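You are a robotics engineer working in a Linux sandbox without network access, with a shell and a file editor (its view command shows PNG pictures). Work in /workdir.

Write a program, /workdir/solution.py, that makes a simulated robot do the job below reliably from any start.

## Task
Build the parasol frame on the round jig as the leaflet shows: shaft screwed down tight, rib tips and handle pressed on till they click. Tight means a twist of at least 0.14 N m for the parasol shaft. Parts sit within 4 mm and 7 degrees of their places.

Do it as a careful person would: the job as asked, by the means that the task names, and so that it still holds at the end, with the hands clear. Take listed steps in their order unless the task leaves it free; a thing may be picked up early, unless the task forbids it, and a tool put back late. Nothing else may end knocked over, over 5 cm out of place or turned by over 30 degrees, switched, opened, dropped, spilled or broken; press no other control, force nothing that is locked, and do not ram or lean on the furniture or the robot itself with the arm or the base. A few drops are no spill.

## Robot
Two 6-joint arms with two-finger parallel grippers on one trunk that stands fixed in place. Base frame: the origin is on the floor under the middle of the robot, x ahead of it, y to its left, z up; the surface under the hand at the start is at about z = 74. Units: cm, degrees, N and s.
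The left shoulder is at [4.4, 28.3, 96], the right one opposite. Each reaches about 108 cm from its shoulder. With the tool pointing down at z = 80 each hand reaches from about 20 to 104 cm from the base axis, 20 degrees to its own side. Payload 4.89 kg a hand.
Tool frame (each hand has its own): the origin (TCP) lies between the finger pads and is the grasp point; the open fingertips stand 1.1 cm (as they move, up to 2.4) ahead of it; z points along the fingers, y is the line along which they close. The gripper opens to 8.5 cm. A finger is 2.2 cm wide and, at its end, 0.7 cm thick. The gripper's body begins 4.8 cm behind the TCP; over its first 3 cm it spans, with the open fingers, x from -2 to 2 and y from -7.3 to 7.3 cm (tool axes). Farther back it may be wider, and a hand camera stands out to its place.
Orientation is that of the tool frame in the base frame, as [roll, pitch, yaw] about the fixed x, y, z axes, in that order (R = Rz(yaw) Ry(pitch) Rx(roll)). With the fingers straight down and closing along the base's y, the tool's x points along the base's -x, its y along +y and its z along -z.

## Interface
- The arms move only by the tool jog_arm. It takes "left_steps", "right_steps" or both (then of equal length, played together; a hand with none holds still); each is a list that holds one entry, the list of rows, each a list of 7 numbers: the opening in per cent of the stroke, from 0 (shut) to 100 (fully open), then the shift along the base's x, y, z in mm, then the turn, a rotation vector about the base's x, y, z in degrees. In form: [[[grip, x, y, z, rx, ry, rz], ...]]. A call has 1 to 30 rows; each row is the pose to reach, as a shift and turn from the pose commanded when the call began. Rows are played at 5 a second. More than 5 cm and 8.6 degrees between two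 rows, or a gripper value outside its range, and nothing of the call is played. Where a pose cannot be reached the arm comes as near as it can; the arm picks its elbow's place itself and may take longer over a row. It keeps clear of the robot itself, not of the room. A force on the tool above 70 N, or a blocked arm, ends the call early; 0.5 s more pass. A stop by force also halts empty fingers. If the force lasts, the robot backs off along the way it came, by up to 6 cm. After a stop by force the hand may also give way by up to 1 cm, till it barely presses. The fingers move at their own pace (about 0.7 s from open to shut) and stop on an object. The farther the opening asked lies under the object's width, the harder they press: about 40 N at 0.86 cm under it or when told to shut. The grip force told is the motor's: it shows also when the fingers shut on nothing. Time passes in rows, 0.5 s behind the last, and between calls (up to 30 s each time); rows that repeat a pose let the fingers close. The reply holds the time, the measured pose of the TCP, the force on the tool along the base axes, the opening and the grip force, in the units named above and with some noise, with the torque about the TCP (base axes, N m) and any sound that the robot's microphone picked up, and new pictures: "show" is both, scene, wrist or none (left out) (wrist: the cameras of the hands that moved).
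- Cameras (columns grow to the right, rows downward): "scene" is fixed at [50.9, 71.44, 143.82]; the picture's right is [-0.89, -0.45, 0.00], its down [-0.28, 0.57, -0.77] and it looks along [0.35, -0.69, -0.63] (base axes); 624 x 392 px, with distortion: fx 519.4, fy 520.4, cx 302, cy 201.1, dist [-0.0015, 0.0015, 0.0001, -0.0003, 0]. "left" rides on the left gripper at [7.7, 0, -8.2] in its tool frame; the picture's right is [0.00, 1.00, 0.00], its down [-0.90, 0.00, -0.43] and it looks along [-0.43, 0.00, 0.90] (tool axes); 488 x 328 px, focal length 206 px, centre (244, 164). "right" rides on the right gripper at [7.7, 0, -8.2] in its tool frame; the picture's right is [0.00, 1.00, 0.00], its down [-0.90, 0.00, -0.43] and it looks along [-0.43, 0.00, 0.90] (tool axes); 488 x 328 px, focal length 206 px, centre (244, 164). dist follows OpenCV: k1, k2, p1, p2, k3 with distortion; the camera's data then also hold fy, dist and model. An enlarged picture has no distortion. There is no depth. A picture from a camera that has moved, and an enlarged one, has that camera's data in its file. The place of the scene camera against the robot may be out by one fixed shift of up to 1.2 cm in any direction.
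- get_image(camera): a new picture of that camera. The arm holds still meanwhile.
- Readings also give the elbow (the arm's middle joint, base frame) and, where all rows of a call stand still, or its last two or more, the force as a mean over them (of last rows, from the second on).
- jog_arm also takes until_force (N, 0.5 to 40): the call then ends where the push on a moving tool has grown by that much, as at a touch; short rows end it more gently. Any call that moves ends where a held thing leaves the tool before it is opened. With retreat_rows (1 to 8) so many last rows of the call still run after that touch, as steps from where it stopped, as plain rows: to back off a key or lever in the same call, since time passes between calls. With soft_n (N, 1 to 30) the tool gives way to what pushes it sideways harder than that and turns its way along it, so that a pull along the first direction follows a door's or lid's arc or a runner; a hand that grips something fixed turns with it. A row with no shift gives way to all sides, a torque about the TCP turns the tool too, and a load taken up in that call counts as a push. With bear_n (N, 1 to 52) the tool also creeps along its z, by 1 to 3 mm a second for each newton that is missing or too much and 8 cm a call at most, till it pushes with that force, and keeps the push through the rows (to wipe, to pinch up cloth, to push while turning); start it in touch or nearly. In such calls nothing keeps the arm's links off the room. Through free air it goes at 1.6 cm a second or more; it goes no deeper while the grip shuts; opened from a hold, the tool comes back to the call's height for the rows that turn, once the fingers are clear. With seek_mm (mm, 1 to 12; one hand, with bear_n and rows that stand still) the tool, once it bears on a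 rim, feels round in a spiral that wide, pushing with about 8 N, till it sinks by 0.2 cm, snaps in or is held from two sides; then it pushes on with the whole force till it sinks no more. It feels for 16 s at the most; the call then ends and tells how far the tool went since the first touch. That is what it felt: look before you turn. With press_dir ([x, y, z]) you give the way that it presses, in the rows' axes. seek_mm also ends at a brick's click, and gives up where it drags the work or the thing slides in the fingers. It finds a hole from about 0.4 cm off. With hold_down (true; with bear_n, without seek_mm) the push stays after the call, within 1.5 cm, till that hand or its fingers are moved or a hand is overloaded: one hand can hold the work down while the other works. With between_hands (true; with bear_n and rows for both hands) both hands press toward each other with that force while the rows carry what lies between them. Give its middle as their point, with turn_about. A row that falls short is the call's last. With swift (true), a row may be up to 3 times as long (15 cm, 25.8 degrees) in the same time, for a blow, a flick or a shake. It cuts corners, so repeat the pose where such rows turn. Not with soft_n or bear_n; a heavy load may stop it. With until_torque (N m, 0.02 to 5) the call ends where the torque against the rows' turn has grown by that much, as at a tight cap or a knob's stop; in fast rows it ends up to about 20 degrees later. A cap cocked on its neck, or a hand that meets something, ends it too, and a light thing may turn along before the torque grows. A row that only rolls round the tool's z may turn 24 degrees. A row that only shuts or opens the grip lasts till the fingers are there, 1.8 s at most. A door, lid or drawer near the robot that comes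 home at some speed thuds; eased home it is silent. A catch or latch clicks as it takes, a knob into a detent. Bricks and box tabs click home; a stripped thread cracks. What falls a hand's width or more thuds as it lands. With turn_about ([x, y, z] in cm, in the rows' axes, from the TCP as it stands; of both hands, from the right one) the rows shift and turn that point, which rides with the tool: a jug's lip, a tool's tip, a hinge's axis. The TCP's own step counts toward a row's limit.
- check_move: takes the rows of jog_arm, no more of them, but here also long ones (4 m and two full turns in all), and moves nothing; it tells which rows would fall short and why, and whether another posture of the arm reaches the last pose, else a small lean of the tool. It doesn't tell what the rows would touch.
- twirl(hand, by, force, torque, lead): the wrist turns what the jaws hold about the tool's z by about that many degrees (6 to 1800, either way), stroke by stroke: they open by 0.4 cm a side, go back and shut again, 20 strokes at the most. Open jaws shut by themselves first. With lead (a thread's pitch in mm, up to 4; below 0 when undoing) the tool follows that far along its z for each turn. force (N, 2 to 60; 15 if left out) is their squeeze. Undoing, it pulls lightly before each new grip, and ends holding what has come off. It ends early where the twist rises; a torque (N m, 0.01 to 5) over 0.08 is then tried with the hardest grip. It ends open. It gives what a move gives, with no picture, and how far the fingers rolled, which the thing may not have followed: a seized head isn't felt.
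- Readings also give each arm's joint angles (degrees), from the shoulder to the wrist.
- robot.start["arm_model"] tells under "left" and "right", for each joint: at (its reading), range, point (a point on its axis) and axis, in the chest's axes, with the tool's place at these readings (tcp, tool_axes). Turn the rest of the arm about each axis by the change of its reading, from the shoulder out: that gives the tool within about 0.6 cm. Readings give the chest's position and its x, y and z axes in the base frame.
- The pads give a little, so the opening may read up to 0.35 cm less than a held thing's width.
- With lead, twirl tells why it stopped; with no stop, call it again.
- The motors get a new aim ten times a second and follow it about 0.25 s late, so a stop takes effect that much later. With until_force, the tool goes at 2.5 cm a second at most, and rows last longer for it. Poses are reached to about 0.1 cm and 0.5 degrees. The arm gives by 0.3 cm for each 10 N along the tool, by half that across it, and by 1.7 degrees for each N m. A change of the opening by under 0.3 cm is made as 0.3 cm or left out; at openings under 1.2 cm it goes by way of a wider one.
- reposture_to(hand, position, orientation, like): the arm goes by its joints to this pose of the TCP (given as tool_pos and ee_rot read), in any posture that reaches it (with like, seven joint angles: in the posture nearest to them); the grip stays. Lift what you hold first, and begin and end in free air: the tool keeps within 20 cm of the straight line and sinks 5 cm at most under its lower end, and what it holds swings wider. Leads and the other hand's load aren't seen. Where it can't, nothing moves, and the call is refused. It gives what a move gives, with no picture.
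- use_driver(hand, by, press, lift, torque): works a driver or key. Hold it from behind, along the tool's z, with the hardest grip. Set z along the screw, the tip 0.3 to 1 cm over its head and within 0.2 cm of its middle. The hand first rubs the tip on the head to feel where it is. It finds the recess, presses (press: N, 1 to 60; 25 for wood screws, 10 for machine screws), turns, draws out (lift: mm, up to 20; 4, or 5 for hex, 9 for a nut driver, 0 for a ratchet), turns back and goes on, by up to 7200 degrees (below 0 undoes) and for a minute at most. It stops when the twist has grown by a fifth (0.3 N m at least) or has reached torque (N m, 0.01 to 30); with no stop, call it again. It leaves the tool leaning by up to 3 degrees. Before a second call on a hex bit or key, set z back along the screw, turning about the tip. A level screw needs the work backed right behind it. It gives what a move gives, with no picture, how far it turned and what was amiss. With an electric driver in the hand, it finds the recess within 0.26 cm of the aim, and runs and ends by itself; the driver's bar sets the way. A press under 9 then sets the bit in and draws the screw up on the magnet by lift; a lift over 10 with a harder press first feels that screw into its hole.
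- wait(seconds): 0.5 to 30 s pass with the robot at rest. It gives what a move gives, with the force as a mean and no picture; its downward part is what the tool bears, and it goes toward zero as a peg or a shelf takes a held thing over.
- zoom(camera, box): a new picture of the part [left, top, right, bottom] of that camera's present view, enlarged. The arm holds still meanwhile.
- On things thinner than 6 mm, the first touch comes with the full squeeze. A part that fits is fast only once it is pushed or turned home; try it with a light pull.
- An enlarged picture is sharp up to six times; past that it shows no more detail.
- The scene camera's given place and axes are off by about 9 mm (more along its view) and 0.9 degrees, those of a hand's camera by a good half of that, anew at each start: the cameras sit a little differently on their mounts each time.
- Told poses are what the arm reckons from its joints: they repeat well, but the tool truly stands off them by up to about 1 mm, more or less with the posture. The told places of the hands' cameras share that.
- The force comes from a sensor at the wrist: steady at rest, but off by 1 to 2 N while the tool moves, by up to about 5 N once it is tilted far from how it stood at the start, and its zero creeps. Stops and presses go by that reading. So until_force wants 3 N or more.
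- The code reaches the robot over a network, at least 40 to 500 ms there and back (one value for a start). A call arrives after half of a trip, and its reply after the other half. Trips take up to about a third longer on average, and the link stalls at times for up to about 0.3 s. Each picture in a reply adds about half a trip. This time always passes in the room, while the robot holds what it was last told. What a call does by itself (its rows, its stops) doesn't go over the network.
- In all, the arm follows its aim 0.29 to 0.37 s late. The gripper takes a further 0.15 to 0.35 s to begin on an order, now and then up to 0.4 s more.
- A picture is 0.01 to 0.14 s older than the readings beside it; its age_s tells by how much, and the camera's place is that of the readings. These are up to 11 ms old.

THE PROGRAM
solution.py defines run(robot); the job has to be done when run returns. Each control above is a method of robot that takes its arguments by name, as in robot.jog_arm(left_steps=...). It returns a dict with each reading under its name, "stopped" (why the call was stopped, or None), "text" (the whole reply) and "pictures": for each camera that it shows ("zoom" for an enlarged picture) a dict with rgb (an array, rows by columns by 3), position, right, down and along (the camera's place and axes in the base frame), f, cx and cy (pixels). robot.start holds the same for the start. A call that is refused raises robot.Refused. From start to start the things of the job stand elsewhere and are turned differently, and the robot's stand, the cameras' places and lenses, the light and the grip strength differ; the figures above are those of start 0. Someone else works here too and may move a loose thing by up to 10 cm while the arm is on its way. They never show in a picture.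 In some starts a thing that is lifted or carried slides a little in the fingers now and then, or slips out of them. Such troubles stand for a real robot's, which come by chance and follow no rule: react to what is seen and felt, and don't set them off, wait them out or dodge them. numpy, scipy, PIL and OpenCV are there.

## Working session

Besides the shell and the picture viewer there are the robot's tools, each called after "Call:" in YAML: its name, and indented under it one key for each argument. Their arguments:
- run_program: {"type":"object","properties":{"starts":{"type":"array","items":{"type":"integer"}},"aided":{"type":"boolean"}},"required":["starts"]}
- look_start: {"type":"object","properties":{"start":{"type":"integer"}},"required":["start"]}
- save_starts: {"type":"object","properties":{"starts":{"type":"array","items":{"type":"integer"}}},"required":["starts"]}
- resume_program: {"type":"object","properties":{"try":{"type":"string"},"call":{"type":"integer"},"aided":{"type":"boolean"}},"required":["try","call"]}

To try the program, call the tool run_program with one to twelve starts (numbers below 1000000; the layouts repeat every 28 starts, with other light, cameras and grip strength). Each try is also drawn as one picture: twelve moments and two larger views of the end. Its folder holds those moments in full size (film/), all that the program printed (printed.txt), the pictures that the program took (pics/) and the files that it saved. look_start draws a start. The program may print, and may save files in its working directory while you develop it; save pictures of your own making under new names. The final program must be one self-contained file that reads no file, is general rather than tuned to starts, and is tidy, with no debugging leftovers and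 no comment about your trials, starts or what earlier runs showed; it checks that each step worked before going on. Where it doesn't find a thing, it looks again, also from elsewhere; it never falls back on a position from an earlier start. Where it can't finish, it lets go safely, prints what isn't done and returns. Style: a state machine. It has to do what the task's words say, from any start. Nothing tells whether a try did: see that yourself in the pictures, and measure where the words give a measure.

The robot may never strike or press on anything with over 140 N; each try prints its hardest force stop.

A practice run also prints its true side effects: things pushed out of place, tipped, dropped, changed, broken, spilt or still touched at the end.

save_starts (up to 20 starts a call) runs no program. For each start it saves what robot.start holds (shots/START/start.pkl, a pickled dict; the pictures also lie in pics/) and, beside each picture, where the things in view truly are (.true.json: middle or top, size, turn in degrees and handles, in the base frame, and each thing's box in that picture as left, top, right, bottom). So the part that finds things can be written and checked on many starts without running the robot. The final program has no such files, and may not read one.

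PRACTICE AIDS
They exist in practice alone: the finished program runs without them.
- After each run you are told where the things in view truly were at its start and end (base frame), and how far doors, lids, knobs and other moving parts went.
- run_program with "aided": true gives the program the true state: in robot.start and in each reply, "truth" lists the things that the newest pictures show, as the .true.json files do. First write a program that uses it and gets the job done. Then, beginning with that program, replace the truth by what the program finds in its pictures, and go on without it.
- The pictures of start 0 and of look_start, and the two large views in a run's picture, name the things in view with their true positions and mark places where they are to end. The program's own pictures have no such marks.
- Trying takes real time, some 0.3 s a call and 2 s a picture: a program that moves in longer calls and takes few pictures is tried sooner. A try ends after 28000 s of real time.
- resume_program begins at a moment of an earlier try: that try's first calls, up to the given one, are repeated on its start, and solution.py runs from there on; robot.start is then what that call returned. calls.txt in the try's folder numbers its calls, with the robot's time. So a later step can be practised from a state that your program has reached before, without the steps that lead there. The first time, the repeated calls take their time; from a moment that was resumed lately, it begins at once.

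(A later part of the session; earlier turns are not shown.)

```bash
cd /workdir && cat src/i_*.py
```

```text
# ---------------------------------------------------------------- choosing grips and stopovers

PAD_POINTS = [(0, 1.1, 0), (0, 0.7, 0.3), (0, 0.33, 0.8), (0.55, 0.5, 1.2), (-0.55, 0.5, 1.2), (0.35, 0.24, 1.5),
              (-0.35, 0.24, 1.5), (0.6, 0.16, 2.0), (-0.6, 0.16, 2.0), (0.85, 0.22, 3.0), (-0.85, 0.22, 3.0)]
PLAY = 0.9
LIFT = 3.5
APPROACH = 4.2
HANDLING_COST = 2.5
PASSING_WAY = 0.3 * Z


class Grasp(NamedTuple):
    """The tool's pose in the part's frame."""
    pose: np.ndarray
    station: Station
    cost: float


class Place(NamedTuple):
    """Where a part can stay and the way it leaves from there; `owner` is the part that lies there, or the seat."""
    pose: np.ndarray
    way_out: np.ndarray = LIFT * Z
    owner: object = None
    cost: float = 0.0


class Leg(NamedTuple):
    """One arm takes a part from `start` to `end`, the places' poses being spun to suit the grasp."""
    arm: Arm
    grasp: Grasp
    start: Place
    end: Place


def grasp_pose(station, tilt, aside=0.0, depth=1.2):
    """The station lies `aside` from the pads' middle line and `depth` behind their ends."""
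    return station.pose @ turn(Y, tilt) @ DOWN @ shift(-aside, 0, depth - fingertip(station.width))


@lru_cache(maxsize=None)
def grasps(kind):
    """All grasps in which only the pads touch the part."""
    found = []
    for station in kind.stations:
        hand = balls(hand_solids(station.width)[4:])
        for tilt, (aside, depth, cost) in itertools.product(station.tilts, PAD_POINTS):
            pose = grasp_pose(station, tilt, aside, depth)
            if gaps(kind.solids, apply(pose, hand[:, :3]), hand[:, 3]).min() > 0.4:
                found.append(Grasp(pose, station, station.cost + cost))
    return found


def stopovers(cell, kind, count=10):
    """Places on the bare table, well apart, where a part can be set down and taken anew."""
    near, far = cell.table
    spots = lattice(near + [6, 14, 0], far - [22, 14, 0], near[2], 2.0).reshape(-1, 3)
    loads = [arm.load for arm in cell.arms]
    room = gaps([solid for thing in cell.things if thing not in loads for solid in thing.solids], spots + 0.5 * Z, 0, cap=8)
    costs = np.where(room > kind.radius + 2.5, (8 - room) / 5 + norm(spots - (near + far) / 2, axis=1) / 40, np.inf)
    places = []
    while count and np.isfinite(costs.min()):
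        spot, count = spots[costs.argmin()], count - 1
        places += [Place(frame(spot) @ rest, cost=costs.min()) for rest in kind.rests(kind.leanings[0], ROUND)]
        places += [Place(frame(spot) @ rest, cost=costs.min() + 0.5) for leaning in kind.leanings[1:]
                   for rest in kind.rests(leaning, 2 * ROUND)]
        costs[norm(spots - spot, axis=1) < 9] = np.inf
    return places


class Planner:
    """Finds the cheapest chain of grasps and places that brings a part to a goal.

    Each way for an arm to hold the part at a place links that place with that arm's grasp. The links that matter
    are checked for clearance till the cheapest chain has none left unchecked.
    """

    def __init__(self, cell, kind, starts, between, goals):
        self.cell, self.places, self.holder = cell, starts + between + goals, cell.holder
        self.grasps = list(grasps(kind))
        self.part = starts[0].owner if len(starts) == 1 else None
        if self.holder:
            self.part = self.holder.load
            self.grasps.append(Grasp(inv(self.holder.hold), self.holder.station, 0.0))
        index = np.arange(len(self.places))
        self.at_start, self.at_goal = (np.where(mask, 0, np.inf) for mask in (index < len(starts), index >= len(index) - len(goals)))
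        self.in_hand = np.full(2 * len(self.grasps), np.inf)
        if self.holder:
            self.in_hand[cell.arms.index(self.holder) - 2] = 0
        self.poses = np.reshape([place.pose for place in self.places], (-1, 1, 4, 4)) @ kind.spins
        self.link()
        self.cost, self.first_leg = self.solve()

    def link(self):
        """Lists the links whose hand is above the table and within reach."""
        poses = np.array([grasp.pose for grasp in self.grasps])
        widths = np.array([grasp.station.width for grasp in self.grasps])[:, None, None]
        x, y, z, height = np.einsum("psi,gij->jgps", self.poses[..., 2, :], poses, optimize=True)
        lowest = height + np.minimum(z * fingertip(widths) - 1.1 * np.abs(x) - (widths / 2 + 1) * np.abs(y), -9 * z - 4)
        grasp, place, spin = np.tile(np.nonzero((lowest > self.cell.table[0][2] - 0.05) & (z < 0.4)), 2)
        side = np.repeat([0, 1], len(grasp) // 2)
        tools = self.poses[place, spin] @ poses[grasp]
        costs = np.concatenate([strain(inverse(arm.sign, tools[side == i])) for i, arm in enumerate(self.cell.arms)])
        costs += HANDLING_COST + (lean(tools) / 50) ** 2 + 2 * np.abs(tools[:, 2, 1])
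        costs += np.array([g.cost for g in self.grasps])[grasp] / 2 + np.array([p.cost for p in self.places])[place] / 2
        for mishap in self.cell.mishaps:
            costs += 3 * (np.abs(tools - mishap)[:, :3] < [0.2, 0.2, 0.2, APPROACH + 1]).all((1, 2))
        hand = 2 * grasp + side
        keep = np.isfinite(costs) & np.array([arm.offer is None for arm in self.cell.arms])[side]
        self.hand, self.place, self.spin, self.tools, self.costs = (a[keep] for a in (hand, place, spin, tools, costs))

    def spread(self, at_place, in_hand):
        """Cheapest costs from those given to every place and every arm's grasp."""
        at_place, in_hand = at_place.copy(), in_hand.copy()
        for _ in range(4):
            np.minimum.at(in_hand, self.hand, at_place[self.place] + self.costs)
            np.minimum.at(at_place, self.place, in_hand[self.hand] + self.costs)
        return at_place, in_hand

    def check(self, links):
        """Adds the cost of coming and going to links; infinite where there is no room for it."""
        groups = {}
        for link in links:
            owner = self.places[self.place[link]].owner
            key = self.hand[link] % 2, self.grasps[self.hand[link] // 2].station.width, owner if isinstance(owner, Thing) else None
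            groups.setdefault(key, []).append(link)
        for (side, width, part), group in groups.items():
            arm, tools = self.cell.arms[side], self.tools[group]
            ways = np.array([self.places[place].way_out for place in self.place[group]])
            joints = inverse(arm.sign, np.stack([tools, tools @ shift(z=-APPROACH / 3), tools @ shift(z=-APPROACH),
                                                 frame(ways / 2) @ tools, frame(ways) @ tools]))
            room = np.where(np.ptp(joints, axis=0).max(1) < 50, 1.0, 0.0)
            solids = self.cell.scenery(part, self.part) + arm.other.parked
            for postures in joints:
                if (free := room > 0).any():
                    room[free] = np.minimum(room[free], arm.clearance(postures[free], solids, width + PLAY))
            extra = np.maximum(1.2 - 2 * room, 0) + np.nan_to_num(strain(joints).max(0)) - strain(joints[0])
            self.costs[group] += np.where(room > 0, extra, np.inf)

    def solve(self):
        """The cost of the cheapest chain and its first leg."""
        checked, batch = np.zeros(len(self.costs), bool), 60
        while True:
            to_place, to_hand = self.spread(self.at_start, self.in_hand)
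            from_place, from_hand = self.spread(self.at_goal, np.full(len(self.in_hand), np.inf))
            through = self.costs + np.minimum(to_place[self.place] + from_hand[self.hand], to_hand[self.hand] + from_place[self.place])
            if not np.isfinite(through).any():
                return np.inf, None
            unchecked = np.flatnonzero(~checked & np.isfinite(through))
            if not (through[unchecked] < through.min() + 1e-6).any():
                break
            unchecked = unchecked[np.argsort(through[unchecked])]
            at_ends = np.isfinite(np.minimum(self.at_start, self.at_goal))[self.place[unchecked]]
            links = np.union1d(unchecked[:batch], unchecked[at_ends][:batch])
            self.check(links)
            checked[links], batch = True, batch * 3 // 2
        take = None if self.holder else np.argmin(self.at_start[self.place] + self.costs + from_hand[self.hand])
        hand = self.in_hand.argmin() if self.holder else self.hand[take]
        give = np.argmin(np.where(self.hand == hand, self.costs + from_place[self.place], np.inf))
        start = None if self.holder else self.spun(take)
        return through.min(), Leg(self.cell.arms[hand % 2], self.grasps[hand // 2], start, self.spun(give))

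    def spun(self, link):
        return self.places[self.place[link]]._replace(pose=self.poses[self.place[link], self.spin[link]])


def hardest_pair(cell, kind, starts, goals):
    """Shares out like parts among their seats, and tells the start and the goal that are the hardest to join."""
    costs = np.array([[min(Planner(cell, kind, [start], [], [goal]).cost, 50) for goal in goals] for start in starts])
    row, column = max(zip(*linear_sum_assignment(costs)), key=lambda pair: costs[pair])
    return starts[row], goals[column]


def plan_offer(arm, centre, goals):
    """Sets where an arm holds out its rib near a centre, so that the other arm can take it, and on to a goal if possible."""
    tools = (frame(centre) @ VIEW_DIRECTIONS[:, None] @ VIEW_ROLLS).reshape(-1, 4, 4)
    tools = tools @ frame(-apply(arm.hold, RIB.middle))
    joints = inverse(arm.sign, tools)
    costs = (strain(joints) + angle_between(tools[:, :3, 2], arm.sign * Y - 1.5 * Z) / 20
             + angle_between((tools @ arm.hold)[:, :3, 2], arm.sign * Y + 1.5 * Z) / 20)
    order = np.argsort(costs + arm.cell.random.random(len(costs)))[:min(np.isfinite(costs).sum(), 80)]
    best = np.inf, None
    for i in order[arm.room(joints[order], arm.cell.scenery(arm.load) + arm.other.parked) > TRAVEL_MARGIN][:25]:
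        arm.offer = tools[i]
        start = Place(tools[i] @ arm.hold, PASSING_WAY, arm.load)
        planner = Planner(arm.cell, RIB, [start], [], goals + [start._replace(cost=40)])
        if planner.cost + costs[i] / 2 < best[0]:
            best = planner.cost + costs[i] / 2, tools[i]
    arm.offer = best[1]
    if arm.offer is None:
        raise Trouble("the rib cannot be passed to the other hand")
```

```bash
cd /workdir && cat src/j_*.py
```

```text
# ---------------------------------------------------------------- handling parts

TOUCH = 4.0
THREAD_LEAD = 0.11
SEATED_TWIST = 0.08
NEEDED_TWIST = 0.14
AIMED_TWIST = 0.28
FRAME_LIFT = 2.6


@dataclass(eq=False)
class Seat:
    """Where a part belongs: at `offset` in the frame of the part in the `base` seat.

    It meets the base `entry` before it is home, and a light push brings it to within `short` of home.
    A part that clicks is then pushed with `push` at the most.
    """
    kind: Kind
    base: object = None
    offset: np.ndarray = None
    entry: float = 0.0
    short: float = 0.0
    push: float = 0.0
    part: Thing = None

    @property
    def pose(self):
        return self.base.part.pose @ self.offset

    @property
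    def axis(self):
        return self.pose[:3, 2]

    @property
    def place(self):
        return Place(self.pose, (self.entry + 0.7) * self.axis, self)

    def height(self, pose):
        return (origin(pose) - origin(self.pose)) @ self.axis

    def guides(self, pose):
        """Whether a part in this pose is in the seat, if only part of the way."""
        return norm(origin(inv(self.pose) @ pose)[:2]) < 0.7 and -0.35 < self.height(pose) < self.entry

    def holds(self, pose, clicked):
        """Whether a part in this pose is home."""
        allowed = 0.35 + self.short if not self.push else 0.35 if clicked else self.short / 2
        return self.guides(pose) and self.height(pose) < allowed and angle_between(pose[:3, 2], self.axis) < 7


def close_up(thing, centre, radius):
    """Some points of a thing, drawn in to within `radius` of a centre."""
    offsets = apply(thing.pose, thing.kind.points[::max(len(thing.kind.points) // 25, 1)]) - centre
    return centre + unit(offsets) * np.minimum(norm(offsets, axis=1, keepdims=True), radius)


def spiral(count, spacing):
    """The count-th of evenly spread points round the origin of the x-y plane."""
    return origin(turn(Z, 137.5 * count) @ shift(spacing * np.sqrt(count)))


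def reach_in(arm, target):
    if arm.line(target, step=0.45, until_force=2 * TOUCH):
        raise Trouble(f"the {arm.side} hand met something before it was in place")
    arm.settle(target)


def take(arm, part, grasp, target):
    """Grips a part with the tool at `target`. Close above a surface, the fingers go down to it first."""
    width = grasp.station.width
    pads = balls(moved(target, hand_solids(width)[:2]))
    gap = gaps(arm.cell.scenery(part), pads[:, :3] - 0.45 * Z, pads[:, 3]).min() + 0.45
    if gap < 0.42:
        reach_in(arm, shift(z=0.45 - gap) @ target)
        arm.line(shift(z=-0.4 - gap) @ target, step=0.07, until_force=TOUCH)
        growth = fingertip(width) - fingertip(width + PLAY)
        if growth > 0.05:
            arm.line(arm.pose @ shift(z=-growth))
    else:
        reach_in(arm, target)
    arm.grip(width - grasp.station.squeeze)
    if not (arm.gripping and -0.5 < arm.width - width < 0.25):
        found = arm.width
        arm.grip(width + PLAY)
        raise Trouble(f"the fingers closed to {found:.2f} cm on the {part.kind.name}, which is {width} cm wide")
    offset, rotation = difference(inv(arm.pose) @ target, frame())
    arm.load, arm.station = part, grasp.station
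    arm.hold = frame(offset * [1, 0, 1]) @ turn(Y, rotation[1]) @ inv(grasp.pose)


def check_hold(arm):
    if not arm.gripping:
        raise Trouble(f"the {arm.load.kind.name} has left the fingers")


def draw_out(arm, way):
    stopped = arm.line(frame(way) @ arm.pose, step=0.5, until_force=5 * TOUCH)
    check_hold(arm)
    if stopped:
        name = arm.load.kind.name
        let_go(arm)
        raise Trouble(f"the {name} does not come free")


def let_go(arm):
    """Opens the fingers and draws them back."""
    arm.load = arm.offer = None
    arm.grip(max(arm.width, arm.station.width) + PLAY)
    arm.line(arm.pose @ shift(z=-APPROACH), step=0.9)


def measure_hold(arm, views, marks=(), trust=0.04):
    """Finds how the part sits in the fingers and how the marks stand. A hold that has not changed gains by `trust`."""
    part, pivot = arm.load, arm.pose @ shift(z=1.5)

    def fit(pose, slack=SLID, credit=0.0, others=()):
        guesses = [Guess(part.kind, pose, slack, pivot, arm.cell.scenery(part))]
        guesses += [Guess(mark.kind, mark.pose, mark.kind.wobble, mark.pose, arm.cell.scenery(mark)) for mark in others]
        refine(guesses, views, 0.5, drift=0.1)
        return guesses[0].rating + credit - angle_between(pose[:3, 2], part.pose[:3, 2]) / 2500, guesses

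    fits = [fit(part.pose, HELD_FAST, trust, marks), fit(part.pose, SLID, 0, marks)]
    poses = [part.pose @ about(part.kind.middle, turn(X, angle)) @ lookalike
             for angle in (0, 180) for lookalike in (frame(), *part.kind.lookalikes)]
    if fits[1][1][0].support < 0.7:
        poses += [pivot @ shift(x, 0, z) @ turn(Y, pitch) @ inv(pivot) @ part.pose
                  for x, z in ((0, 0), (-0.9, 0), (0.9, 0), (0, 0.9)) for pitch in (-32, -20, -10, 0, 10, 20, 32)]
    fits.append(fit(max(map(fit, poses), key=itemgetter(0))[1][0].pose, SLID, -0.03, marks))
    held, *guesses = max(fits, key=itemgetter(0))[1]
    if held.support < 0.42:
        raise Trouble(f"the {part.kind.name} is not seen in the fingers")
    arm.hold = inv(arm.pose) @ part.kind.spun_like(held.pose, part.pose)
    for mark, guess in zip(marks, guesses):
        if mark.kind is not JIG and guess.support > 0.4:
            mark.pose = guess.pose
    part.pose = arm.pose @ arm.hold


def feel_in(arm, seat, target):
    """Leads the held part into its seat, for which the tool is at `target`; tells whether it went in."""
    for height in sorted({max(seat.entry - 1.5, 0), 0.8 * (seat.entry > 4), 0}, reverse=True):
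        if arm.line(frame((height - 0.3) * seat.axis) @ target, step=0.12, until_force=TOUCH + 1):
            break
    check_hold(arm)
    return seat.height(arm.load.pose) < seat.short + 0.35


def press_home(arm, seat):
    """Pushes the held part on, a little at a time, till it has clicked and bears on its seat."""
    start, rest = arm.pose, arm.force
    push = depth = 0.0
    while push < (3 * TOUCH if arm.cell.clicks else seat.push) and depth < seat.short + 0.9:
        if arm.line(frame(-(depth + 0.15) * seat.axis) @ start):
            break
        push, depth = (arm.force - rest) @ seat.axis, (origin(start) - origin(arm.pose)) @ seat.axis
    for _ in range(3):
        if (push := (arm.force - rest) @ seat.axis) > TOUCH:
            arm.line(frame(0.018 * push * seat.axis) @ arm.pose)


def back_off(arm):
    """Draws the hand a little away from whatever it is close to."""
    solids = arm.cell.obstacles(arm)
    if arm.room(arm.joints[None], solids)[0] > 0.6:
        return
    back = -arm.pose[:3, 2]
    poses = frame(np.multiply.outer([1, 2, 3], unit(np.array([back, back + Z, Z])))) @ arm.pose
    joints = inverse(arm.sign, poses)
    rooms = [arm.room(way, solids).sum() if np.isfinite(way).all() else -np.inf for way in joints.swapaxes(0, 1)]
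    arm.line(poses[-1, np.argmax(rooms)], step=0.45, until_force=3 * TOUCH)


def push_back(cell, leaflet, distance):
    """Slides the leaflet backward, with the fingertips low on its middle; tells whether a hand could reach it."""
    way, best = leaflet.pose[:3, 0], (np.inf,)
    tools = (VIEW_DIRECTIONS[VIEW_DIRECTIONS[:, :3, 2] @ way > 0.3, None] @ VIEW_ROLLS).reshape(-1, 4, 4)
    tools = np.concatenate([frame(apply(leaflet.pose @ SHEET, [-2.6, 0, height])) @ tools @ shift(z=-fingertip(1))
                            for height in (3, 6.5)])
    for arm in cell.arms:
        joints = inverse(arm.sign, np.stack([tools, frame((distance + 2.5) * way) @ tools]))
        costs = strain(joints).max(0) + np.abs(lean(tools) - 45) / 20 + 3 * np.abs(tools[:, :3, 1] @ way) + tools[:, 2, 3] / 3
        for i in np.argsort(costs):
            if costs[i] < best[0] and arm.clearance(joints[:, i], cell.scenery(leaflet) + arm.other.parked, 1).min() > 0.6:
                best = costs[i], arm, tools[i], arm.clearance(joints[0, i], leaflet.solids, 1)
    if np.isinf(best[0]):
        return False
    _, arm, tool, gap = best
    arm.other.park()
    arm.opening = 1
    arm.travel(tool)
    arm.line(frame((gap / SHEET[0, 0] + distance) * way) @ tool, step=0.25, until_force=4 * TOUCH)
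    arm.line(tool)
    leaflet.pose = frame(distance * way) @ leaflet.pose
    return True


def begin_stroke(cell, shaft, station, least, span, lift=0.0):
    """Puts an open hand round a station of the shaft where it can turn it farthest clockwise, up to `span`.

    Returns the arm and the tool poses of that stroke.
    """
    angles, best = np.arange(360, -360, -6), (-np.inf, None, None)
    for arm, tilt in itertools.product(cell.arms, range(-70, 71, 10)):
        grasp = grasp_pose(station, tilt)
        body = balls(moved(grasp, hand_solids(station.width)[4:]))
        if gaps(SHAFT.solids, body[:, :3], body[:, 3]).min() < 0.7:
            continue
        tools = shaft.pose @ turn(Z, angles) @ grasp
        joints = inverse(arm.sign, np.stack([tools, tools @ shift(z=-APPROACH), shift(z=lift) @ tools]))
        costs = strain(joints).max(0)
        good = costs < 5
        if good.any():
            good[good] = arm.clearance(joints[:2, good], cell.scenery(shaft), station.width + 2 * PLAY).min(0) > 0.3
        good[1:] &= np.abs(np.diff(joints[0], axis=0)).max(1) < 14
        for first in np.flatnonzero(good):
            count = np.argmin(np.r_[good[first:first + span // 6 + 1], False])
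            merit = 50 * count / span - costs[first:first + count].mean() - abs(tilt) / 60
            if 6 * count > least and merit > best[0]:
                best = merit, arm, tools[first:first + count]
    if best[1] is None:
        raise Trouble("no hand has room to turn the shaft")
    _, arm, tools = best
    arm.other.park()
    arm.opening, arm.station = station.width + 2 * PLAY, station
    arm.travel(tools[0] @ shift(z=-APPROACH))
    reach_in(arm, tools[0])
    return arm, tools


def twist_felt(arm, shaft):
    """The torque on the tool about the shaft's axis, in N m."""
    return (arm.reading("moment") + np.cross(origin(arm.pose) - origin(shaft.pose), arm.force) / 100) @ shaft.pose[:3, 2]


def run_down(cell, shaft):
    """Screws the shaft down by its rod, which slips in the fingers before the thread can come to harm."""
    arm, tools = begin_stroke(cell, shaft, SHAFT.stations[-1], 30, 200)
    turns = (len(tools) - 1) / 60
    for _ in range(int(9 / turns)):
        arm.grip(0)
        arm.play(frame(np.outer(np.linspace(0, -THREAD_LEAD * turns, len(tools)), Z)) @ tools)
        loaded = twist_felt(arm, shaft)
        arm.grip(arm.station.width + 2 * PLAY)
        if loaded - twist_felt(arm, shaft) > SEATED_TWIST:
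            return let_go(arm)
        arm.play(tools[::-1])
    raise Trouble("the shaft turns without seating")


def tighten(cell, shaft):
    """Turns the shaft on by its nut, in small steps; returns the twist that it took."""
    arm, tools = begin_stroke(cell, shaft, Station(shift(z=2.8), 2.0), 30, 60)
    felt = 0.0
    for _ in range(8):
        rest = twist_felt(arm, shaft)
        arm.grip(0)
        for angle in np.arange(3, 6 * len(tools) - 5, 3):
            arm.line(about(origin(shaft.pose), turn(shaft.pose[:3, 2], -angle)) @ tools[0])
            if twist_felt(arm, shaft) - rest > AIMED_TWIST:
                break
        loaded = twist_felt(arm, shaft)
        arm.grip(arm.station.width + 2 * PLAY)
        felt = loaded - twist_felt(arm, shaft)
        if felt > (NEEDED_TWIST + AIMED_TWIST) / 2:
            break
        arm.play(tools[angle // 6::-1])
    let_go(arm)
    return felt


def turn_frame(cell, shaft, things):
    """Lifts the frame by its shaft and sets it back one fork farther clockwise; the poses of `things` turn along."""
    arm, tools = begin_stroke(cell, shaft, Station(shift(z=9.2), 1.0), 60, 60, FRAME_LIFT)
    up = shift(z=FRAME_LIFT)
    arm.grip(0)
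    arm.line(up @ tools[0], step=0.3)
    arm.play(up @ tools.repeat(2, axis=0))
    for thing in things:
        thing.pose = about(things[0].middle, turn(Z, -60)) @ thing.pose
    for attempt in range(15):
        target = frame(spiral(attempt, 0.08)) @ tools[-1]
        arm.settle(up @ target)
        arm.line(shift(z=-0.3) @ target, step=0.12, until_force=TOUCH + 2)
        if origin(arm.pose)[2] < origin(target)[2] + 0.7:
            return let_go(arm)
    raise Trouble("the frame does not go back into the jig")
```

```bash
cd /workdir && cat src/k_*.py
```

```text
# ---------------------------------------------------------------- the job

SETBACKS_PER_PART = 8
LEAFLET_SHIFT = 2.8
MEETING_X = 77.0


class State(Enum):
    ORIENT = auto()
    SURVEY = auto()
    MAKE_ROOM = auto()
    PLAN = auto()
    PICK = auto()
    SET_DOWN = auto()
    OFFER = auto()
    INSERT = auto()
    PRESS = auto()
    CHECK = auto()
    SCREW = auto()
    TURN = auto()
    RECOVER = auto()
    FINISH = auto()


class Job:
    """The state machine: each state is a method that does one step and returns the next state."""

    def __init__(self, robot):
        self.cell = Cell(robot)
        self.jig = Seat(JIG)
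        self.crown = Seat(CROWN, self.jig, FORKS[0] @ shift(z=1.6), 1.8)
        self.ribs = [Seat(RIB, self.jig, fork @ shift(RIB_PIN[0] + 0.1, 0, RIB_PIN[1]), 1.2) for fork in FORKS]
        self.shaft = Seat(SHAFT, self.crown, shift(z=4.3), 1.3, short=0.45)
        self.steps = [[self.crown], self.ribs, [Seat(KEEPER, self.crown, shift(z=3.4), 2.2)], [self.shaft],
                      [Seat(RUNNER, self.shaft, shift(z=4), 11)],
                      [Seat(HANDLE, self.shaft, shift(z=12.6), 2.4, short=0.3, push=60)],
                      [Seat(TIP, rib, RIB_END, SPIGOT, short=0.72, push=35) for rib in self.ribs]]
        self.roomy, self.tight, self.setbacks = False, False, 0
        self.views = []
        self.leg = self.part = self.lost_at = None

    def run(self):
        state = State.ORIENT
        while state is not State.FINISH:
            try:
                state = getattr(self, state.name.lower())()
            except (Trouble, self.cell.robot.Refused) as trouble:
                print(f"{state.name}: {trouble}")
                self.setbacks += 1
                state = State.RECOVER if self.setbacks < SETBACKS_PER_PART else State.FINISH
        self.finish()

    @property
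    def fitted(self):
        return [seat.part for step in self.steps for seat in step if seat.part]

    @property
    def empty_seats(self):
        """The empty seats of the first unfinished step, the farthest first."""
        seats = next((empty for step in self.steps if (empty := [seat for seat in step if not seat.part])), [])
        return sorted(seats, key=lambda seat: -apply(seat.pose, seat.kind.middle)[0])

    @property
    def loose(self):
        """The parts for the empty seats."""
        kinds = {seat.kind for seat in self.empty_seats}
        return [thing for thing in self.cell.things if thing.kind in kinds and thing not in self.fitted]

    def orient(self):
        self.jig.part = orient(self.cell, min(3 * self.setbacks, 8))
        return State.SURVEY

    def survey(self):
        self.views = survey(self.cell, self.jig.part, self.fitted, self.views, self.empty_seats, self.lost_at)
        for seat, part in itertools.product(self.empty_seats, self.loose):
            if seat.holds(part.pose, self.cell.clicks):
                self.accept(seat, part)
        return State.PLAN if self.roomy else State.MAKE_ROOM

    def accept(self, seat, part):
        part.pose = seat.pose @ turn(Z, heading((inv(seat.pose) @ part.pose)[:3, 0]))
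        seat.part, self.setbacks = part, 0

    def make_room(self):
        """The leaflet may stand so close that the far rib tips cannot be put on; it is then slid back a little."""
        tips = np.vstack([carried(TIP, self.jig.part.pose @ rib.offset @ RIB_END @ shift(z=SPIGOT)) for rib in self.ribs])
        self.roomy = True
        for leaflet in (thing for thing in self.cell.things if thing.kind is LEAFLET):
            if gaps(leaflet.solids, tips[:, :3], tips[:, 3]).min() < 1.6 and push_back(self.cell, leaflet, LEAFLET_SHIFT):
                return State.SURVEY
        return State.PLAN

    def whereabouts(self, part):
        ways = [seat.place.way_out for seat in self.empty_seats if seat.guides(part.pose)]
        ways += [PASSING_WAY for arm in self.cell.arms if arm.load is part]
        return Place(part.pose, *ways[:1], owner=part)

    def plan(self):
        """Chooses the next part, and the arm and grasp for its next leg. Parts that lie on others go first."""
        cell = self.cell
        if self.shaft.part and not self.tight:
            return State.SCREW
        if not self.empty_seats:
            return State.FINISH
        kind, starts, goals = self.empty_seats[0].kind, [], [seat.place for seat in self.empty_seats]
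        if not cell.holder:
            if len(self.loose) < (len(goals) if self.setbacks < 2 else 1):
                raise Trouble(f"a {kind.name} is not in sight")
            strays = [part for part in self.loose if part.stray]
            starts = [self.whereabouts(part) for part in strays[:1] or self.loose]
        if kind is not RIB:
            legs = (Planner(cell, kind, starts, stopovers(cell, kind), [goal]).first_leg for goal in goals)
            self.leg = next(filter(None, legs), None)
            if self.leg is None and starts and origin(goals[0].pose)[0] > self.jig.part.middle[0] + 5:
                return State.TURN
        elif starts:
            self.leg = self.plan_rib(starts, goals)
        else:
            self.leg = Planner(cell, RIB, [], [], goals).first_leg
            if self.leg is None:
                return State.OFFER
        if self.leg is None:
            raise Trouble(f"no grasp brings the {kind.name} to its place")
        return self.delivery() if cell.holder else State.PICK

    def plan_rib(self, starts, goals):
        """A hard seat may be reached by way of an easy one. A rib that reaches none is lifted to be passed on."""
        start, goal = hardest_pair(self.cell, RIB, starts, goals)
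        spares = [Place(rib.part.pose, owner=rib.part, cost=5 * HANDLING_COST) for rib in self.ribs if rib.part]
        upright = not start.owner.stray and angle_between(start.pose[:3, 2], Z) < 20
        return (Planner(self.cell, RIB, [start] + (spares if upright else []), goals, [goal]).first_leg
                or Planner(self.cell, RIB, [start], [], [start]).first_leg)

    def replan(self):
        self.setbacks += 0.25
        return State.PLAN if self.setbacks < SETBACKS_PER_PART else State.FINISH

    def delivery(self):
        owner = self.leg.end.owner
        return State.SET_DOWN if owner is None else State.INSERT if isinstance(owner, Seat) else State.OFFER

    def pick(self):
        """Looks at the part once more from close by, takes it and lifts it."""
        arm, grasp, start, _ = self.leg
        self.part = part = start.owner
        arm.other.park()
        arm.opening = grasp.station.width + PLAY
        arm.travel(start.pose @ grasp.pose @ shift(z=-APPROACH))
        view = arm.picture(close_up(part, apply(start.pose, origin(grasp.station.pose)), 7))
        guess = match(part.kind, start.pose, RESTING, [view], self.cell.scenery(part), drift=0)
        if guess.support < 0.5:
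            raise Trouble(f"the {part.kind.name} is not where it was seen")
        part.pose = guess.pose
        if not within(guess.pose @ grasp.pose, start.pose @ grasp.pose, 0.5, 8):
            return self.replan()
        take(arm, part, grasp, guess.pose @ grasp.pose)
        part.stray = False
        for rib in self.ribs:
            rib.part = None if rib.part is part else rib.part
        if arm.other.load:
            let_go(arm.other)
        draw_out(arm, start.way_out)
        return self.delivery()

    def set_down(self):
        """Lowers the held part till it touches the table, and lets go."""
        arm, _, _, end = self.leg
        arm.other.park()
        arm.travel(frame(end.way_out) @ end.pose @ inv(arm.hold))
        check_hold(arm)
        target = end.pose @ inv(arm.hold)
        if not arm.line(shift(z=0.6) @ target, step=0.45, until_force=TOUCH + 1):
            arm.line(shift(z=-0.6) @ target, step=0.08, until_force=TOUCH)
        check_hold(arm)
        self.part.pose[2, 3] = end.pose[2, 3]
        let_go(arm)
        return State.PLAN

    def offer(self):
        """Holds a rib out to the other hand, which can bring it to its seat."""
        arm = self.cell.holder
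        _, y, level = origin(self.jig.part.pose)
        plan_offer(arm, [MEETING_X, y / 2, level + 14], [seat.place for seat in self.empty_seats])
        arm.other.park()
        arm.park()
        check_hold(arm)
        points = apply(self.part.pose, RIB.points)
        own = arm.picture(points)
        avoid = [unit(self.part.middle - origin(own.pose)), self.part.pose[:3, 0]]
        measure_hold(arm, [own, arm.other.watch(points, self.cell.scenery(self.part) + arm.solids, avoid)])
        self.part.stray = True
        return self.replan()

    def align(self, arm, seat, trust):
        """Measures, with both hand cameras, how the part sits in the fingers and how the things that take it stand."""
        part, is_rib = arm.load, arm.load.kind is RIB
        marks = list(dict.fromkeys(mark.part for mark in (self.jig, self.crown, seat.base) if mark.part))
        points = close_up(part, origin(part.pose), 9 if is_rib else 4)
        points = np.vstack([points - depth * seat.axis for depth in (0, 1.5, 0 if is_rib else 3.5)])
        own = arm.picture(points)
        ray = unit(points.mean(0) - origin(own.pose))
        avoid = [ray, 0.7 * np.cross(ray, arm.pose[:3, 1]), 0.6 * seat.axis, is_rib * part.pose[:3, 0]]
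        other = arm.other.watch(points, self.cell.scenery(part, *marks) + grown(arm.solids, 0.15), avoid)
        measure_hold(arm, [own, other], marks, trust)

    def insert(self):
        """Brings the part before its seat and leads it in, trying a little aside if it catches."""
        arm, _, _, end = self.leg
        seat = end.owner
        spin, planned = inv(seat.pose) @ seat.kind.spun_like(seat.pose, end.pose), arm.hold
        arm.other.park()
        arm.travel(frame(end.way_out) @ end.pose @ inv(arm.hold))
        for attempt in range(7):
            check_hold(arm)
            if attempt % 3 == 0:
                self.align(arm, seat, 0.04 if attempt % 2 == 0 else -0.04)
                if not within(inv(arm.hold), inv(planned), 1.2, 7):
                    return self.replan()
            aside = spiral(attempt and attempt + 6 * int(self.setbacks % 3), 0.08)
            target = seat.pose @ frame(aside) @ spin @ inv(arm.hold)
            arm.settle(frame(end.way_out) @ target)
            self.cell.clicks = 0
            if feel_in(arm, seat, target):
                return State.PRESS if seat.push else State.CHECK
            draw_out(arm, end.way_out - seat.height(self.part.pose) * seat.axis)
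        self.cell.mishaps.append(target)
        raise Trouble(f"the {seat.kind.name} does not go in")

    def look(self):
        """Views of the part from where both hands are."""
        points = close_up(self.part, origin(self.part.pose), 15)
        return [arm.picture(points) for arm in self.cell.arms]

    def press(self):
        """Presses the part on. If no click is heard, it is let go only if it is seen to be home."""
        arm, _, _, end = self.leg
        press_home(arm, end.owner)
        if not self.cell.clicks:
            check_hold(arm)
            try:
                measure_hold(arm, self.look(), trust=0)
                if not end.owner.holds(self.part.pose, False):
                    raise Trouble(f"the {self.part.kind.name} has not clicked")
            except Trouble:
                draw_out(arm, end.way_out)
                raise
        return State.CHECK

    def check(self):
        """Lets go, and sees with both cameras that the part stays in its seat."""
        arm, seat, part = self.leg.arm, self.leg.end.owner, self.part
        let_go(arm)
        guess = Guess(part.kind, part.pose, (0.3, 0.3, 0.3, 1.5, 1.5, 1.5), around=self.cell.scenery(part))
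        refine([guess], self.look(), 0.5, drift=0.08)
        if guess.support < 0.45 or not seat.holds(guess.pose, self.cell.clicks):
            raise Trouble(f"the {part.kind.name} is not seen in its place")
        part.pose = guess.pose
        self.accept(seat, part)
        return State.PLAN

    def screw(self):
        run_down(self.cell, self.shaft.part)
        felt = tighten(self.cell, self.shaft.part)
        if felt < NEEDED_TWIST + 0.03:
            raise Trouble(f"the shaft took a twist of only {felt:.2f} N m")
        self.tight = True
        return State.PLAN

    def turn(self):
        """Brings a rib whose end is out of reach round to the side."""
        turn_frame(self.cell, self.shaft.part, [self.jig.part] + self.fitted)
        self.setbacks += 1
        return self.replan()

    def recover(self):
        """Gets the hands free. A part that is still held is planned for anew, any other is looked for."""
        if self.part and self.part not in self.fitted:
            self.lost_at = self.part.middle
        for arm in self.cell.arms:
            arm.offer = None
            if arm.gripping != bool(arm.load):
                arm.load = None
                arm.grip(arm.width + PLAY)
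            back_off(arm)
        if self.cell.holder:
            return State.PLAN
        return State.SURVEY if self.jig.part else State.ORIENT

    def put_away(self):
        """Sets down a part that is still held: on the bare table if it can, else on what is under it."""
        if arm := self.cell.holder:
            self.leg = Planner(self.cell, self.part.kind, [], [], stopovers(self.cell, self.part.kind)).first_leg
            if self.leg:
                return self.set_down()
            arm.line(shift(z=self.cell.table[0][2] - origin(arm.pose)[2]) @ arm.pose, step=0.45, until_force=TOUCH)
            let_go(arm)

    def finish(self):
        for step in (self.recover, self.put_away, self.cell.left.park, self.cell.right.park):
            try:
                step()
            except (Trouble, self.cell.robot.Refused) as trouble:
                print(trouble)
        missing = [seat.kind.name for step in self.steps for seat in step if not seat.part]
        missing += [] if self.tight else ["tightening the shaft"]
        print("Not done: " + ", ".join(missing) if missing else "The parasol frame is built.")


def run(robot):
    Job(robot).run()
```

```bash
cd /workdir && ls -la tools dev tmp | head -120; cat tools/mk.sh; cat dev/log.py; cat dev/j1.py; cat dev/fault.py; cat tools/kin.py; find . -name "log.pkl" | head; ls shots | head -50
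```

```text
dev:
total 100
drwxr-xr-x  2 agent agent 4096 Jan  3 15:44 .
drwxr-xr-x 12 agent agent 4096 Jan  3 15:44 ..
-rw-r--r--  1 agent agent 2309 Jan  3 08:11 base0.py
-rw-r--r--  1 agent agent 1698 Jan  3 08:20 cal0.py
-rw-r--r--  1 agent agent 1767 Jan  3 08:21 cal1.py
-rw-r--r--  1 agent agent 1776 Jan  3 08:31 e1.py
-rw-r--r--  1 agent agent 1724 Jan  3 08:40 e2.py
-rw-r--r--  1 agent agent 1050 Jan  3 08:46 e3.py
-rw-r--r--  1 agent agent 1794 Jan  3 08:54 e4.py
-rw-r--r--  1 agent agent 2060 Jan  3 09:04 e5.py
-rw-r--r--  1 agent agent 1687 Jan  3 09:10 e6.py
-rw-r--r--  1 agent agent 4085 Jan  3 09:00 exp.py
-rw-r--r--  1 agent agent 1819 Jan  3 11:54 fault.py
-rw-r--r--  1 agent agent 4232 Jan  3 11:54 j1.py
-rw-r--r--  1 agent agent 2211 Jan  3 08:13 kin0.py
-rw-r--r--  1 agent agent  797 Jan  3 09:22 log.py
-rw-r--r--  1 agent agent 1975 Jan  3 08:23 meas.py
-rw-r--r--  1 agent agent  735 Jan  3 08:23 meas2.py
-rw-r--r--  1 agent agent 1270 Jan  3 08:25 meas3.py
-rw-r--r--  1 agent agent 1734 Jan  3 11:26 off.py
-rw-r--r--  1 agent agent 1862 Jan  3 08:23 rot.py
-rw-r--r--  1 agent agent  427 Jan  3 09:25 s1.py
-rw-r--r--  1 agent agent 5131 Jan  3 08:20 vis0.py

tmp:
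total 8456
drwxr-xr-x  2 agent agent    4096 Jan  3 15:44 .
drwxr-xr-x 12 agent agent    4096 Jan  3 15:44 ..
-rw-r--r--  1 agent agent     797 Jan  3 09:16 c1.py
-rw-r--r--  1 agent agent    1700 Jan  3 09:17 c2.py
-rw-r--r--  1 agent agent    2480 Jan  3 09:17 c3.py
-rw-r--r--  1 agent agent     485 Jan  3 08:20 cal0.pkl
-rw-r--r--  1 agent agent     549 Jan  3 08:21 cal1.pkl
-rw-r--r--  1 agent agent     968 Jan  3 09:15 col.py
-rw-r--r--  1 agent agent     844 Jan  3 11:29 f1.py
-rw-r--r--  1 agent agent     740 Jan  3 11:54 f2.py
-rw-r--r--  1 agent agent     820 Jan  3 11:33 f3.py
-rw-r--r--  1 agent agent     720 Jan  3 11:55 f4.py
-rw-r--r--  1 agent agent    1423 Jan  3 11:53 k1.txt
-rw-r--r--  1 agent agent    2930 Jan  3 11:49 k2.txt
-rw-r--r--  1 agent agent    1379 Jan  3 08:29 kfit.py
-rw-r--r--  1 agent agent   52219 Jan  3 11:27 lay.pkl
-rw-r--r--  1 agent agent     510 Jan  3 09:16 lens0.pkl
-rw-r--r--  1 agent agent  589473 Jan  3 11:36 m.png
-rw-r--r--  1 agent agent 2683430 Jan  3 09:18 m2.png
-rw-r--r--  1 agent agent 2442354 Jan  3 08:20 m_left.png
-rw-r--r--  1 agent agent 2802414 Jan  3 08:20 m_right.png
-rw-r--r--  1 agent agent     299 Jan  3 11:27 t1.py
-rw-r--r--  1 agent agent     955 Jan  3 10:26 t2.py
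-rw-r--r--  1 agent agent     669 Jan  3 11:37 t3.py

tools:
total 64
drwxr-xr-x  2 agent agent 4096 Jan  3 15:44 .
drwxr-xr-x 12 agent agent 4096 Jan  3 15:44 ..
-rw-r--r--  1 agent agent 1066 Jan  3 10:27 crop.py
-rwxr-xr-x  1 agent agent  106 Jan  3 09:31 e
-rw-r--r--  1 agent agent  440 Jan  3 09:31 ed.py
-rw-r--r--  1 agent agent 3847 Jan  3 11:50 kin.py
-rwxr-xr-x  1 agent agent  208 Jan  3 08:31 mk.sh
-rw-r--r--  1 agent agent  827 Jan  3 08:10 mont.py
-rw-r--r--  1 agent agent 1090 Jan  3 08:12 ortho.py
-rw-r--r--  1 agent agent  509 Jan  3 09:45 res.py
-rw-r--r--  1 agent agent  533 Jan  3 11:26 sf.py
-rw-r--r--  1 agent agent  468 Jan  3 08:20 showlog.py
-rw-r--r--  1 agent agent 1063 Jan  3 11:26 st.py
-rw-r--r--  1 agent agent  292 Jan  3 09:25 sv.py
-rwxr-xr-x  1 agent agent  728 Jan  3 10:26 tr
-rw-r--r--  1 agent agent 1893 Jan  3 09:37 ts.py
#!/bin/bash
# usage: mk.sh files...  -> solution.py
cd /workdir; rm -f solution.py; for f in "$@"; do cat $f >> solution.py; echo -e "\n" >> solution.py; done; python3 -m py_compile solution.py && echo built
import pickle,time,traceback
np.set_printoptions(precision=2,suppress=True,linewidth=200)
LOG=[]; TAG=['']; TRUTH={}; EXTRA={}
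def six(M): return np.r_[origin(M),rotation_vector(M[:3,:3])]
_call=Cell.call
def call(self,control,**a):
    r=_call(self,control,**a)
    if r.get('pictures') and control in('zoom','get_image'):
        p=list(r['pictures'].values())[0]; arm=getattr(self,a['camera'])
        LOG.append(dict(p,tag=TAG[0],side=a['camera'],read={k:v for k,v in self.readings.items() if k not in('pictures','text','arm_model')},
                        lens=(arm.lens.mount,arm.lens.scale,arm.lens.gain),things=[(t.kind.name,t.pose.copy()) for t in self.things]))
    return r
Cell.call=call
def dump(robot):
    pickle.dump(dict(log=LOG,start=robot.start,**EXTRA),open('log.pkl','wb'))
import base64,zlib
NCALL=[0]; SNAPS={}; TRACE=[]
def note(*a):
    TRACE.append(' '.join(str(x) for x in a))
_call2=Cell.call
def call2(self,control,**a):
    NCALL[0]+=1
    r=_call2(self,control,**a)
    if control=='jog_arm':
        s='left' if 'left_steps' in a else 'right'
        note('    ',NCALL[0],s[0],len(a[s+'_steps'][0]),'uf' if 'until_force' in a else '',r[s+'_tool_pos'],'F',r[s+'_wrist_force'],'M',r[s+'_moment'],'w',r[s+'_gripper_width'],r[s+'_grip_force'],r.get('heard') or '',(r['stopped'] or '')[:70])
    elif LOG:
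        LOG[-1]['truth']=r.get('truth'); note('    ',NCALL[0],control,a.get('camera'),'pic',len(LOG)-1)
    return r
Cell.call=call2
_refine=refine
def refine(guesses,views,*a,**k):
    before=[g.pose for g in guesses]; _refine(guesses,views,*a,**k)
    if TAG[0] not in('orient','survey'):
        for g,b in zip(guesses,before): note('  fit',g.kind.name,'sup %.2f seen %.2f'%(g.support,g.seen),'d',six(inv(b)@g.pose))
        if LOG: LOG[-1].setdefault('fits',[]).append([(g.kind.name,g.pose) for g in guesses])
def snap(job):
    c=job.cell; seats=[job.jig]+[s for st in job.steps for s in st]
    return dict(things=[(t.kind.name,t.pose.tolist()) for t in c.things],seats=[c.things.index(s.part) if s.part in c.things else None for s in seats],tight=job.tight,
        table=np.array(c.table).tolist(),lens=[(a.lens.mount.tolist(),float(a.lens.scale),a.lens.gain.tolist(),a.opening,a.camera.tolist(),float(a.first_view.told_focal)) for a in c.arms])
def restore(robot,S):
    global table_corners
    robot.start['pictures']={s:robot.get_image(camera=s)['pictures'][s] for s in('left','right')}; NCALL[0]+=2
    job=Job(robot); c=job.cell; K={k.name:k for k in(JIG,*INVENTORY)}
    c.things=[Thing(K[n],np.array(p)) for n,p in S['things']]; job.tight=S['tight']
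    for s,i in zip([job.jig]+[s for st in job.steps for s in st],S['seats']): s.part=None if i is None else c.things[i]
    for a,l in zip(c.arms,S['lens']): a.lens.mount,a.lens.scale,a.lens.gain,a.opening=np.array(l[0]),l[1],np.array(l[2]),l[3]
    tc=table_corners; table_corners=lambda v,l:tuple(np.array(S['table'])); furnish(c,None,S['table'][0][2]); table_corners=tc
    job.orient=lambda:State.PLAN; job.roomy=True
    return job
def wrap(name):
    f=getattr(Job,name)
    def g(self):
        TAG[0]=name
        if name=='plan' and not any(a.load for a in self.cell.arms): SNAPS[NCALL[0]]=snap(self)
        note(name.upper(),'call',NCALL[0],'t',self.cell.readings['t'])
        try: r=f(self)
        except Exception as e: note('  !!',e); raise
        if name in("plan","offer") and r in(State.PICK,State.INSERT,State.SET_DOWN):
            arm,gr,st,en=self.leg; note('  leg',arm.side,(st.owner if st else self.part).kind.name,'w',gr.station.width,'c',gr.cost,'lean',st and lean(st.pose@gr.pose).round(),lean(en.pose@gr.pose).round(),st and origin(st.pose),origin(en.pose))
        return r
    setattr(Job,name,g)
for s in State: wrap(s.name.lower())
RESUME=None
def run(robot):
    try:
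        if RESUME: NCALL[0]=RESUME[0]
        job=restore(robot,RESUME[1]) if RESUME else Job(robot)
        job.run(); print('t',job.cell.readings['t'],'calls',NCALL[0],'cpu',round(time.process_time()))
    except Exception: print(traceback.format_exc()[-900:])
    finally:
        EXTRA['snaps']=SNAPS; dump(robot); open('trace.txt','w').write('\n'.join(TRACE))
_find=Search.find
def find(self,kind,seats=(),spot=None):
    t=_find(self,kind,seats,spot)
    if t is None or (spot is not None and not any(norm(origin(h.pose@b)-origin(t.pose))<1 for h in self.things for b in h.kind.berths.get(kind,[]))): note('  found',kind.name,t and (t.middle,'stray' if t.stray else 'flat',angle_between(t.pose[:3,2],Z).round()))
    return t
Search.find=find
_mh=measure_hold
def measure_hold(arm,views,*a,**k):
    b=arm.load.pose; n=len(TRACE)
    try: _mh(arm,views,*a,**k)
    finally:
        own=[x for x in TRACE[n:] if x.startswith('  fit '+arm.load.kind.name+' sup')]; rest=TRACE[n+1:TRACE.index(own[1],n+1)]; TRACE[n:]=[own[0]]+rest+[own[1],own[-1]]
    note('  hold d',six(inv(b)@arm.load.pose)); LOG[-1]['fits']=LOG[-1]['fits'][:2]+[[(arm.load.kind.name,arm.load.pose)]+[(m.kind.name,m.pose) for m in (a[0] if a else [])]]
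RACKS={0: [79.7, 26.6], 11: [82.5, 23.4], 13: [82.8, 25.7], 5: [72.9, 18.7], 8: [85.9, 34.1], 9: [94.5, 35.0], 7: [86.4, 29.5], 3: [83.7, 35.7], 2: [82.3, 24.9], 4: [89.6, 23.3], 10: [84.9, 26.5], 6: [76.6, 22.5], 1: [86.8, 32.9], 12: [91.3, 27.4]}

PLANS={0:{'rib':1,'rib tip':2},1:{'rib':3,'rib tip':4},2:{'crown':1,'runner':1},4:{},5:{'rib':6,'rib tip':7},6:{'shaft':1,'turn':1},
       7:{'rib':2,'handle':1},8:{'keeper disc':1,'handle':1,'turn':1},9:{'rib':5,'rib tip':3},10:{'crown':1,'shaft':1},11:{'runner':1,'keeper disc':1,'turn':1},13:{'rib':4,'rib tip':6},3:{},12:{}}
FAULT=dict(plan=None,count={},armed=False)
_plan=Job.plan
def plan_(self):
    if FAULT['plan'] is None:
        r=next(t for t in self.cell.things if t.kind is RACK); n=min(RACKS,key=lambda n:norm(origin(r.pose)[:2]-RACKS[n])); FAULT['plan']=PLANS[n]
        FAULT['rng']=np.random.default_rng(int(1e4*r.pose[0,3]))
    if FAULT['plan'].get('turn') and len(self.fitted)==16 and not self.cell.holder:
        FAULT['plan']['turn']=0; return State.TURN
    return _plan(self)
Job.plan=plan_
_follow=Arm.follow
def follow(self,way):
    if self.load and FAULT['armed']:
        FAULT['armed']=False; nodes=np.vstack([self.joints,way]); s=np.r_[0,np.cumsum(norm(np.diff(nodes,axis=0)*JOINT_LEVER,axis=1))]
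        at=s[-1]*min(FAULT['rng'].uniform(.1,1.15),.999); k=np.searchsorted(s,at)
        _follow(self,list(nodes[1:k])+[np.array([np.interp(at,s,c) for c in nodes.T])])
        print('inject',self.load.kind.name,self.load.middle.round(),NCALL[0]); self.grip(self.width+1.6); self.jog([self.pose]*5)
        raise Trouble('injected')
    return _follow(self,way)
Arm.follow=follow
_take=take
def take(arm,part,*a):
    _take(arm,part,*a); n=part.kind.name; c=FAULT['count']; c[n]=c.get(n,0)+1; FAULT['armed']=FAULT['plan'].get(n)==c[n]
"""kinematic dry run of planning + routes"""
exec(open('/workdir/dev/off.py').read())
LAY=pickle.load(open('/workdir/tmp/lay.pkl','rb'))
class Fake:
    class Refused(Exception): pass
    def __init__(s,n):
        s.start=pickle.load(open(f'/workdir/shots/{n}/start.pkl','rb')); s.r=dict(s.start); s.calls=0
    def jog_arm(s,**a):
        s.calls+=1
        for side,sg in(('left',-1),('right',1)):
            if side+'_steps' in a:
                rows=np.array(a[side+'_steps'][0]); assert len(rows)<=30
                P0=frame(s.r[side+'_tool_pos'],Rotation.from_euler('xyz',s.r[side+'_ee_rot'],True).as_matrix()); prev=P0
                for row in rows:
                    P=about(origin(P0),twist(np.r_[row[1:4]/10,row[4:]]))@P0
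                    d,r=difference(P,prev); prev=P
                    if norm(d)>5 or norm(r)>8.6: raise s.Refused(f'step {norm(d)} {norm(r)}')
                    q=inverse(sg,P); s.top=max(getattr(s,'top',0),P[2,3])
                    if not np.isfinite(q[0]): print('   UNREACH',side,six(P)); break
                else:
                    s.r[side+'_tool_pos']=origin(P); s.r[side+'_ee_rot']=Rotation.from_matrix(P[:3,:3]).as_euler('xyz',True); s.r[side+'_joint angles']=np.insert(q,2,0)
                s.r[side+'_gripper_width']=rows[-1,0]*.085; s.r['t']+=len(rows)/5+1
        return dict(s.r)

Arm.picture=lambda s,p=None:type('V',(),dict(pose=s.pose@s.camera))
Arm.gripping=property(lambda s:bool(s.load))
def match(k,p,*a,**kw): return Guess(k,p,RESTING,support=1)
def measure_hold(*a,**k): pass
def refine(gs,*a,**k):
    for g in gs: g.support=1
def take(arm,part,grasp,target):
    arm.line(target); arm.grip(grasp.station.width); arm.load,arm.station,arm.hold=part,grasp.station,inv(grasp.pose)
def feel_in(arm,seat,target): arm.line(target); arm.cell.clicks=1; return True
def press_home(*a): pass
def survey(*a): return []
def run_down(c,s): arm,t=begin_stroke(c,s,SHAFT.stations[-1],30,200); arm.play(t); let_go(arm)
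def tighten(c,s): arm,t=begin_stroke(c,s,Station(shift(z=2.8),2.0),30,60); arm.play(t); let_go(arm); return 1
def _sd(self):
    arm,_,_,end=self.leg; arm.other.park(); arm.travel(frame(end.way_out)@end.pose@inv(arm.hold)); arm.line(end.pose@inv(arm.hold)); let_go(arm); return State.PLAN
Job.set_down=_sd; Job.orient=lambda s:State.MAKE_ROOM
SETBACKS_PER_PART=2
def setup(n,move=(0,0)):
    rb=Fake(n%28); job=Job(rb); c=job.cell
    c.things=[Thing(KINDS[k],shift(*move)@p) for k,p in LAY[n]]; jig=job.jig.part=next(t for t in c.things if t.kind is JIG)
    x,y,z=origin(jig.pose); globals()['table_corners']=lambda v,l:(np.array([x-21,y-60,z]),np.array([x+37.5,y+60,z])); furnish(c,None,z)
    return job
def dry(job,only=None,name=''):
    c=job.cell; out=[]; t0=time.time(); jig=job.jig.part
    def plan():
        while only and job.empty_seats and job.empty_seats[0].kind.name not in only:
            s=job.empty_seats[0]; p=job.loose[0]; p.pose=s.pose; s.part=p; job.tight=True
        return Job.plan(job)
    def pick():
        arm,g,start,end=job.leg; K=start.owner.kind
        to="%.0f"%heading(apply(end.pose,K.middle)-jig.middle) if isinstance(end.owner,Seat) else 'pass' if end.owner else 'table'
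        out.append(f'{K.name[-4:]}:{arm.side[0]}{[i for i,s in enumerate(K.stations) if s is g.station][0]} {lean(start.pose@g.pose):.0f}>{lean(end.pose@g.pose):.0f} e{inverse(arm.sign,end.pose@g.pose)[2]:.0f} {to}')
        return Job.pick(job)
    job.turn=lambda:(Job.turn(job),out.append("TURN"))[0]
    job.plan,job.pick=plan,pick; job.run()
    print(f'== {name} jig {origin(jig.pose)[:2].round()} t={c.readings["t"]:.0f} cpu={time.time()-t0:.0f}',' | '.join(out),flush=True)
if __name__=='__main__':
    for a in sys.argv[2:]:
        n,*mv=map(int,a.split(',')); dry(setup(n,mv or (0,0)),None if sys.argv[1]=='all' else sys.argv[1].split(','),a)
./runs/016_start8/log.pkl
./runs/006_start2/log.pkl
./runs/008_start0/log.pkl
./runs/016_start13/log.pkl
./runs/006_start0/log.pkl
./runs/009_start0/log.pkl
./runs/016_start5/log.pkl
./runs/016_start11/log.pkl
./runs/011_start0/log.pkl
./runs/006_start1/log.pkl
0
1
10
11
12
13
2
3
4
5
6
7
8
9
```

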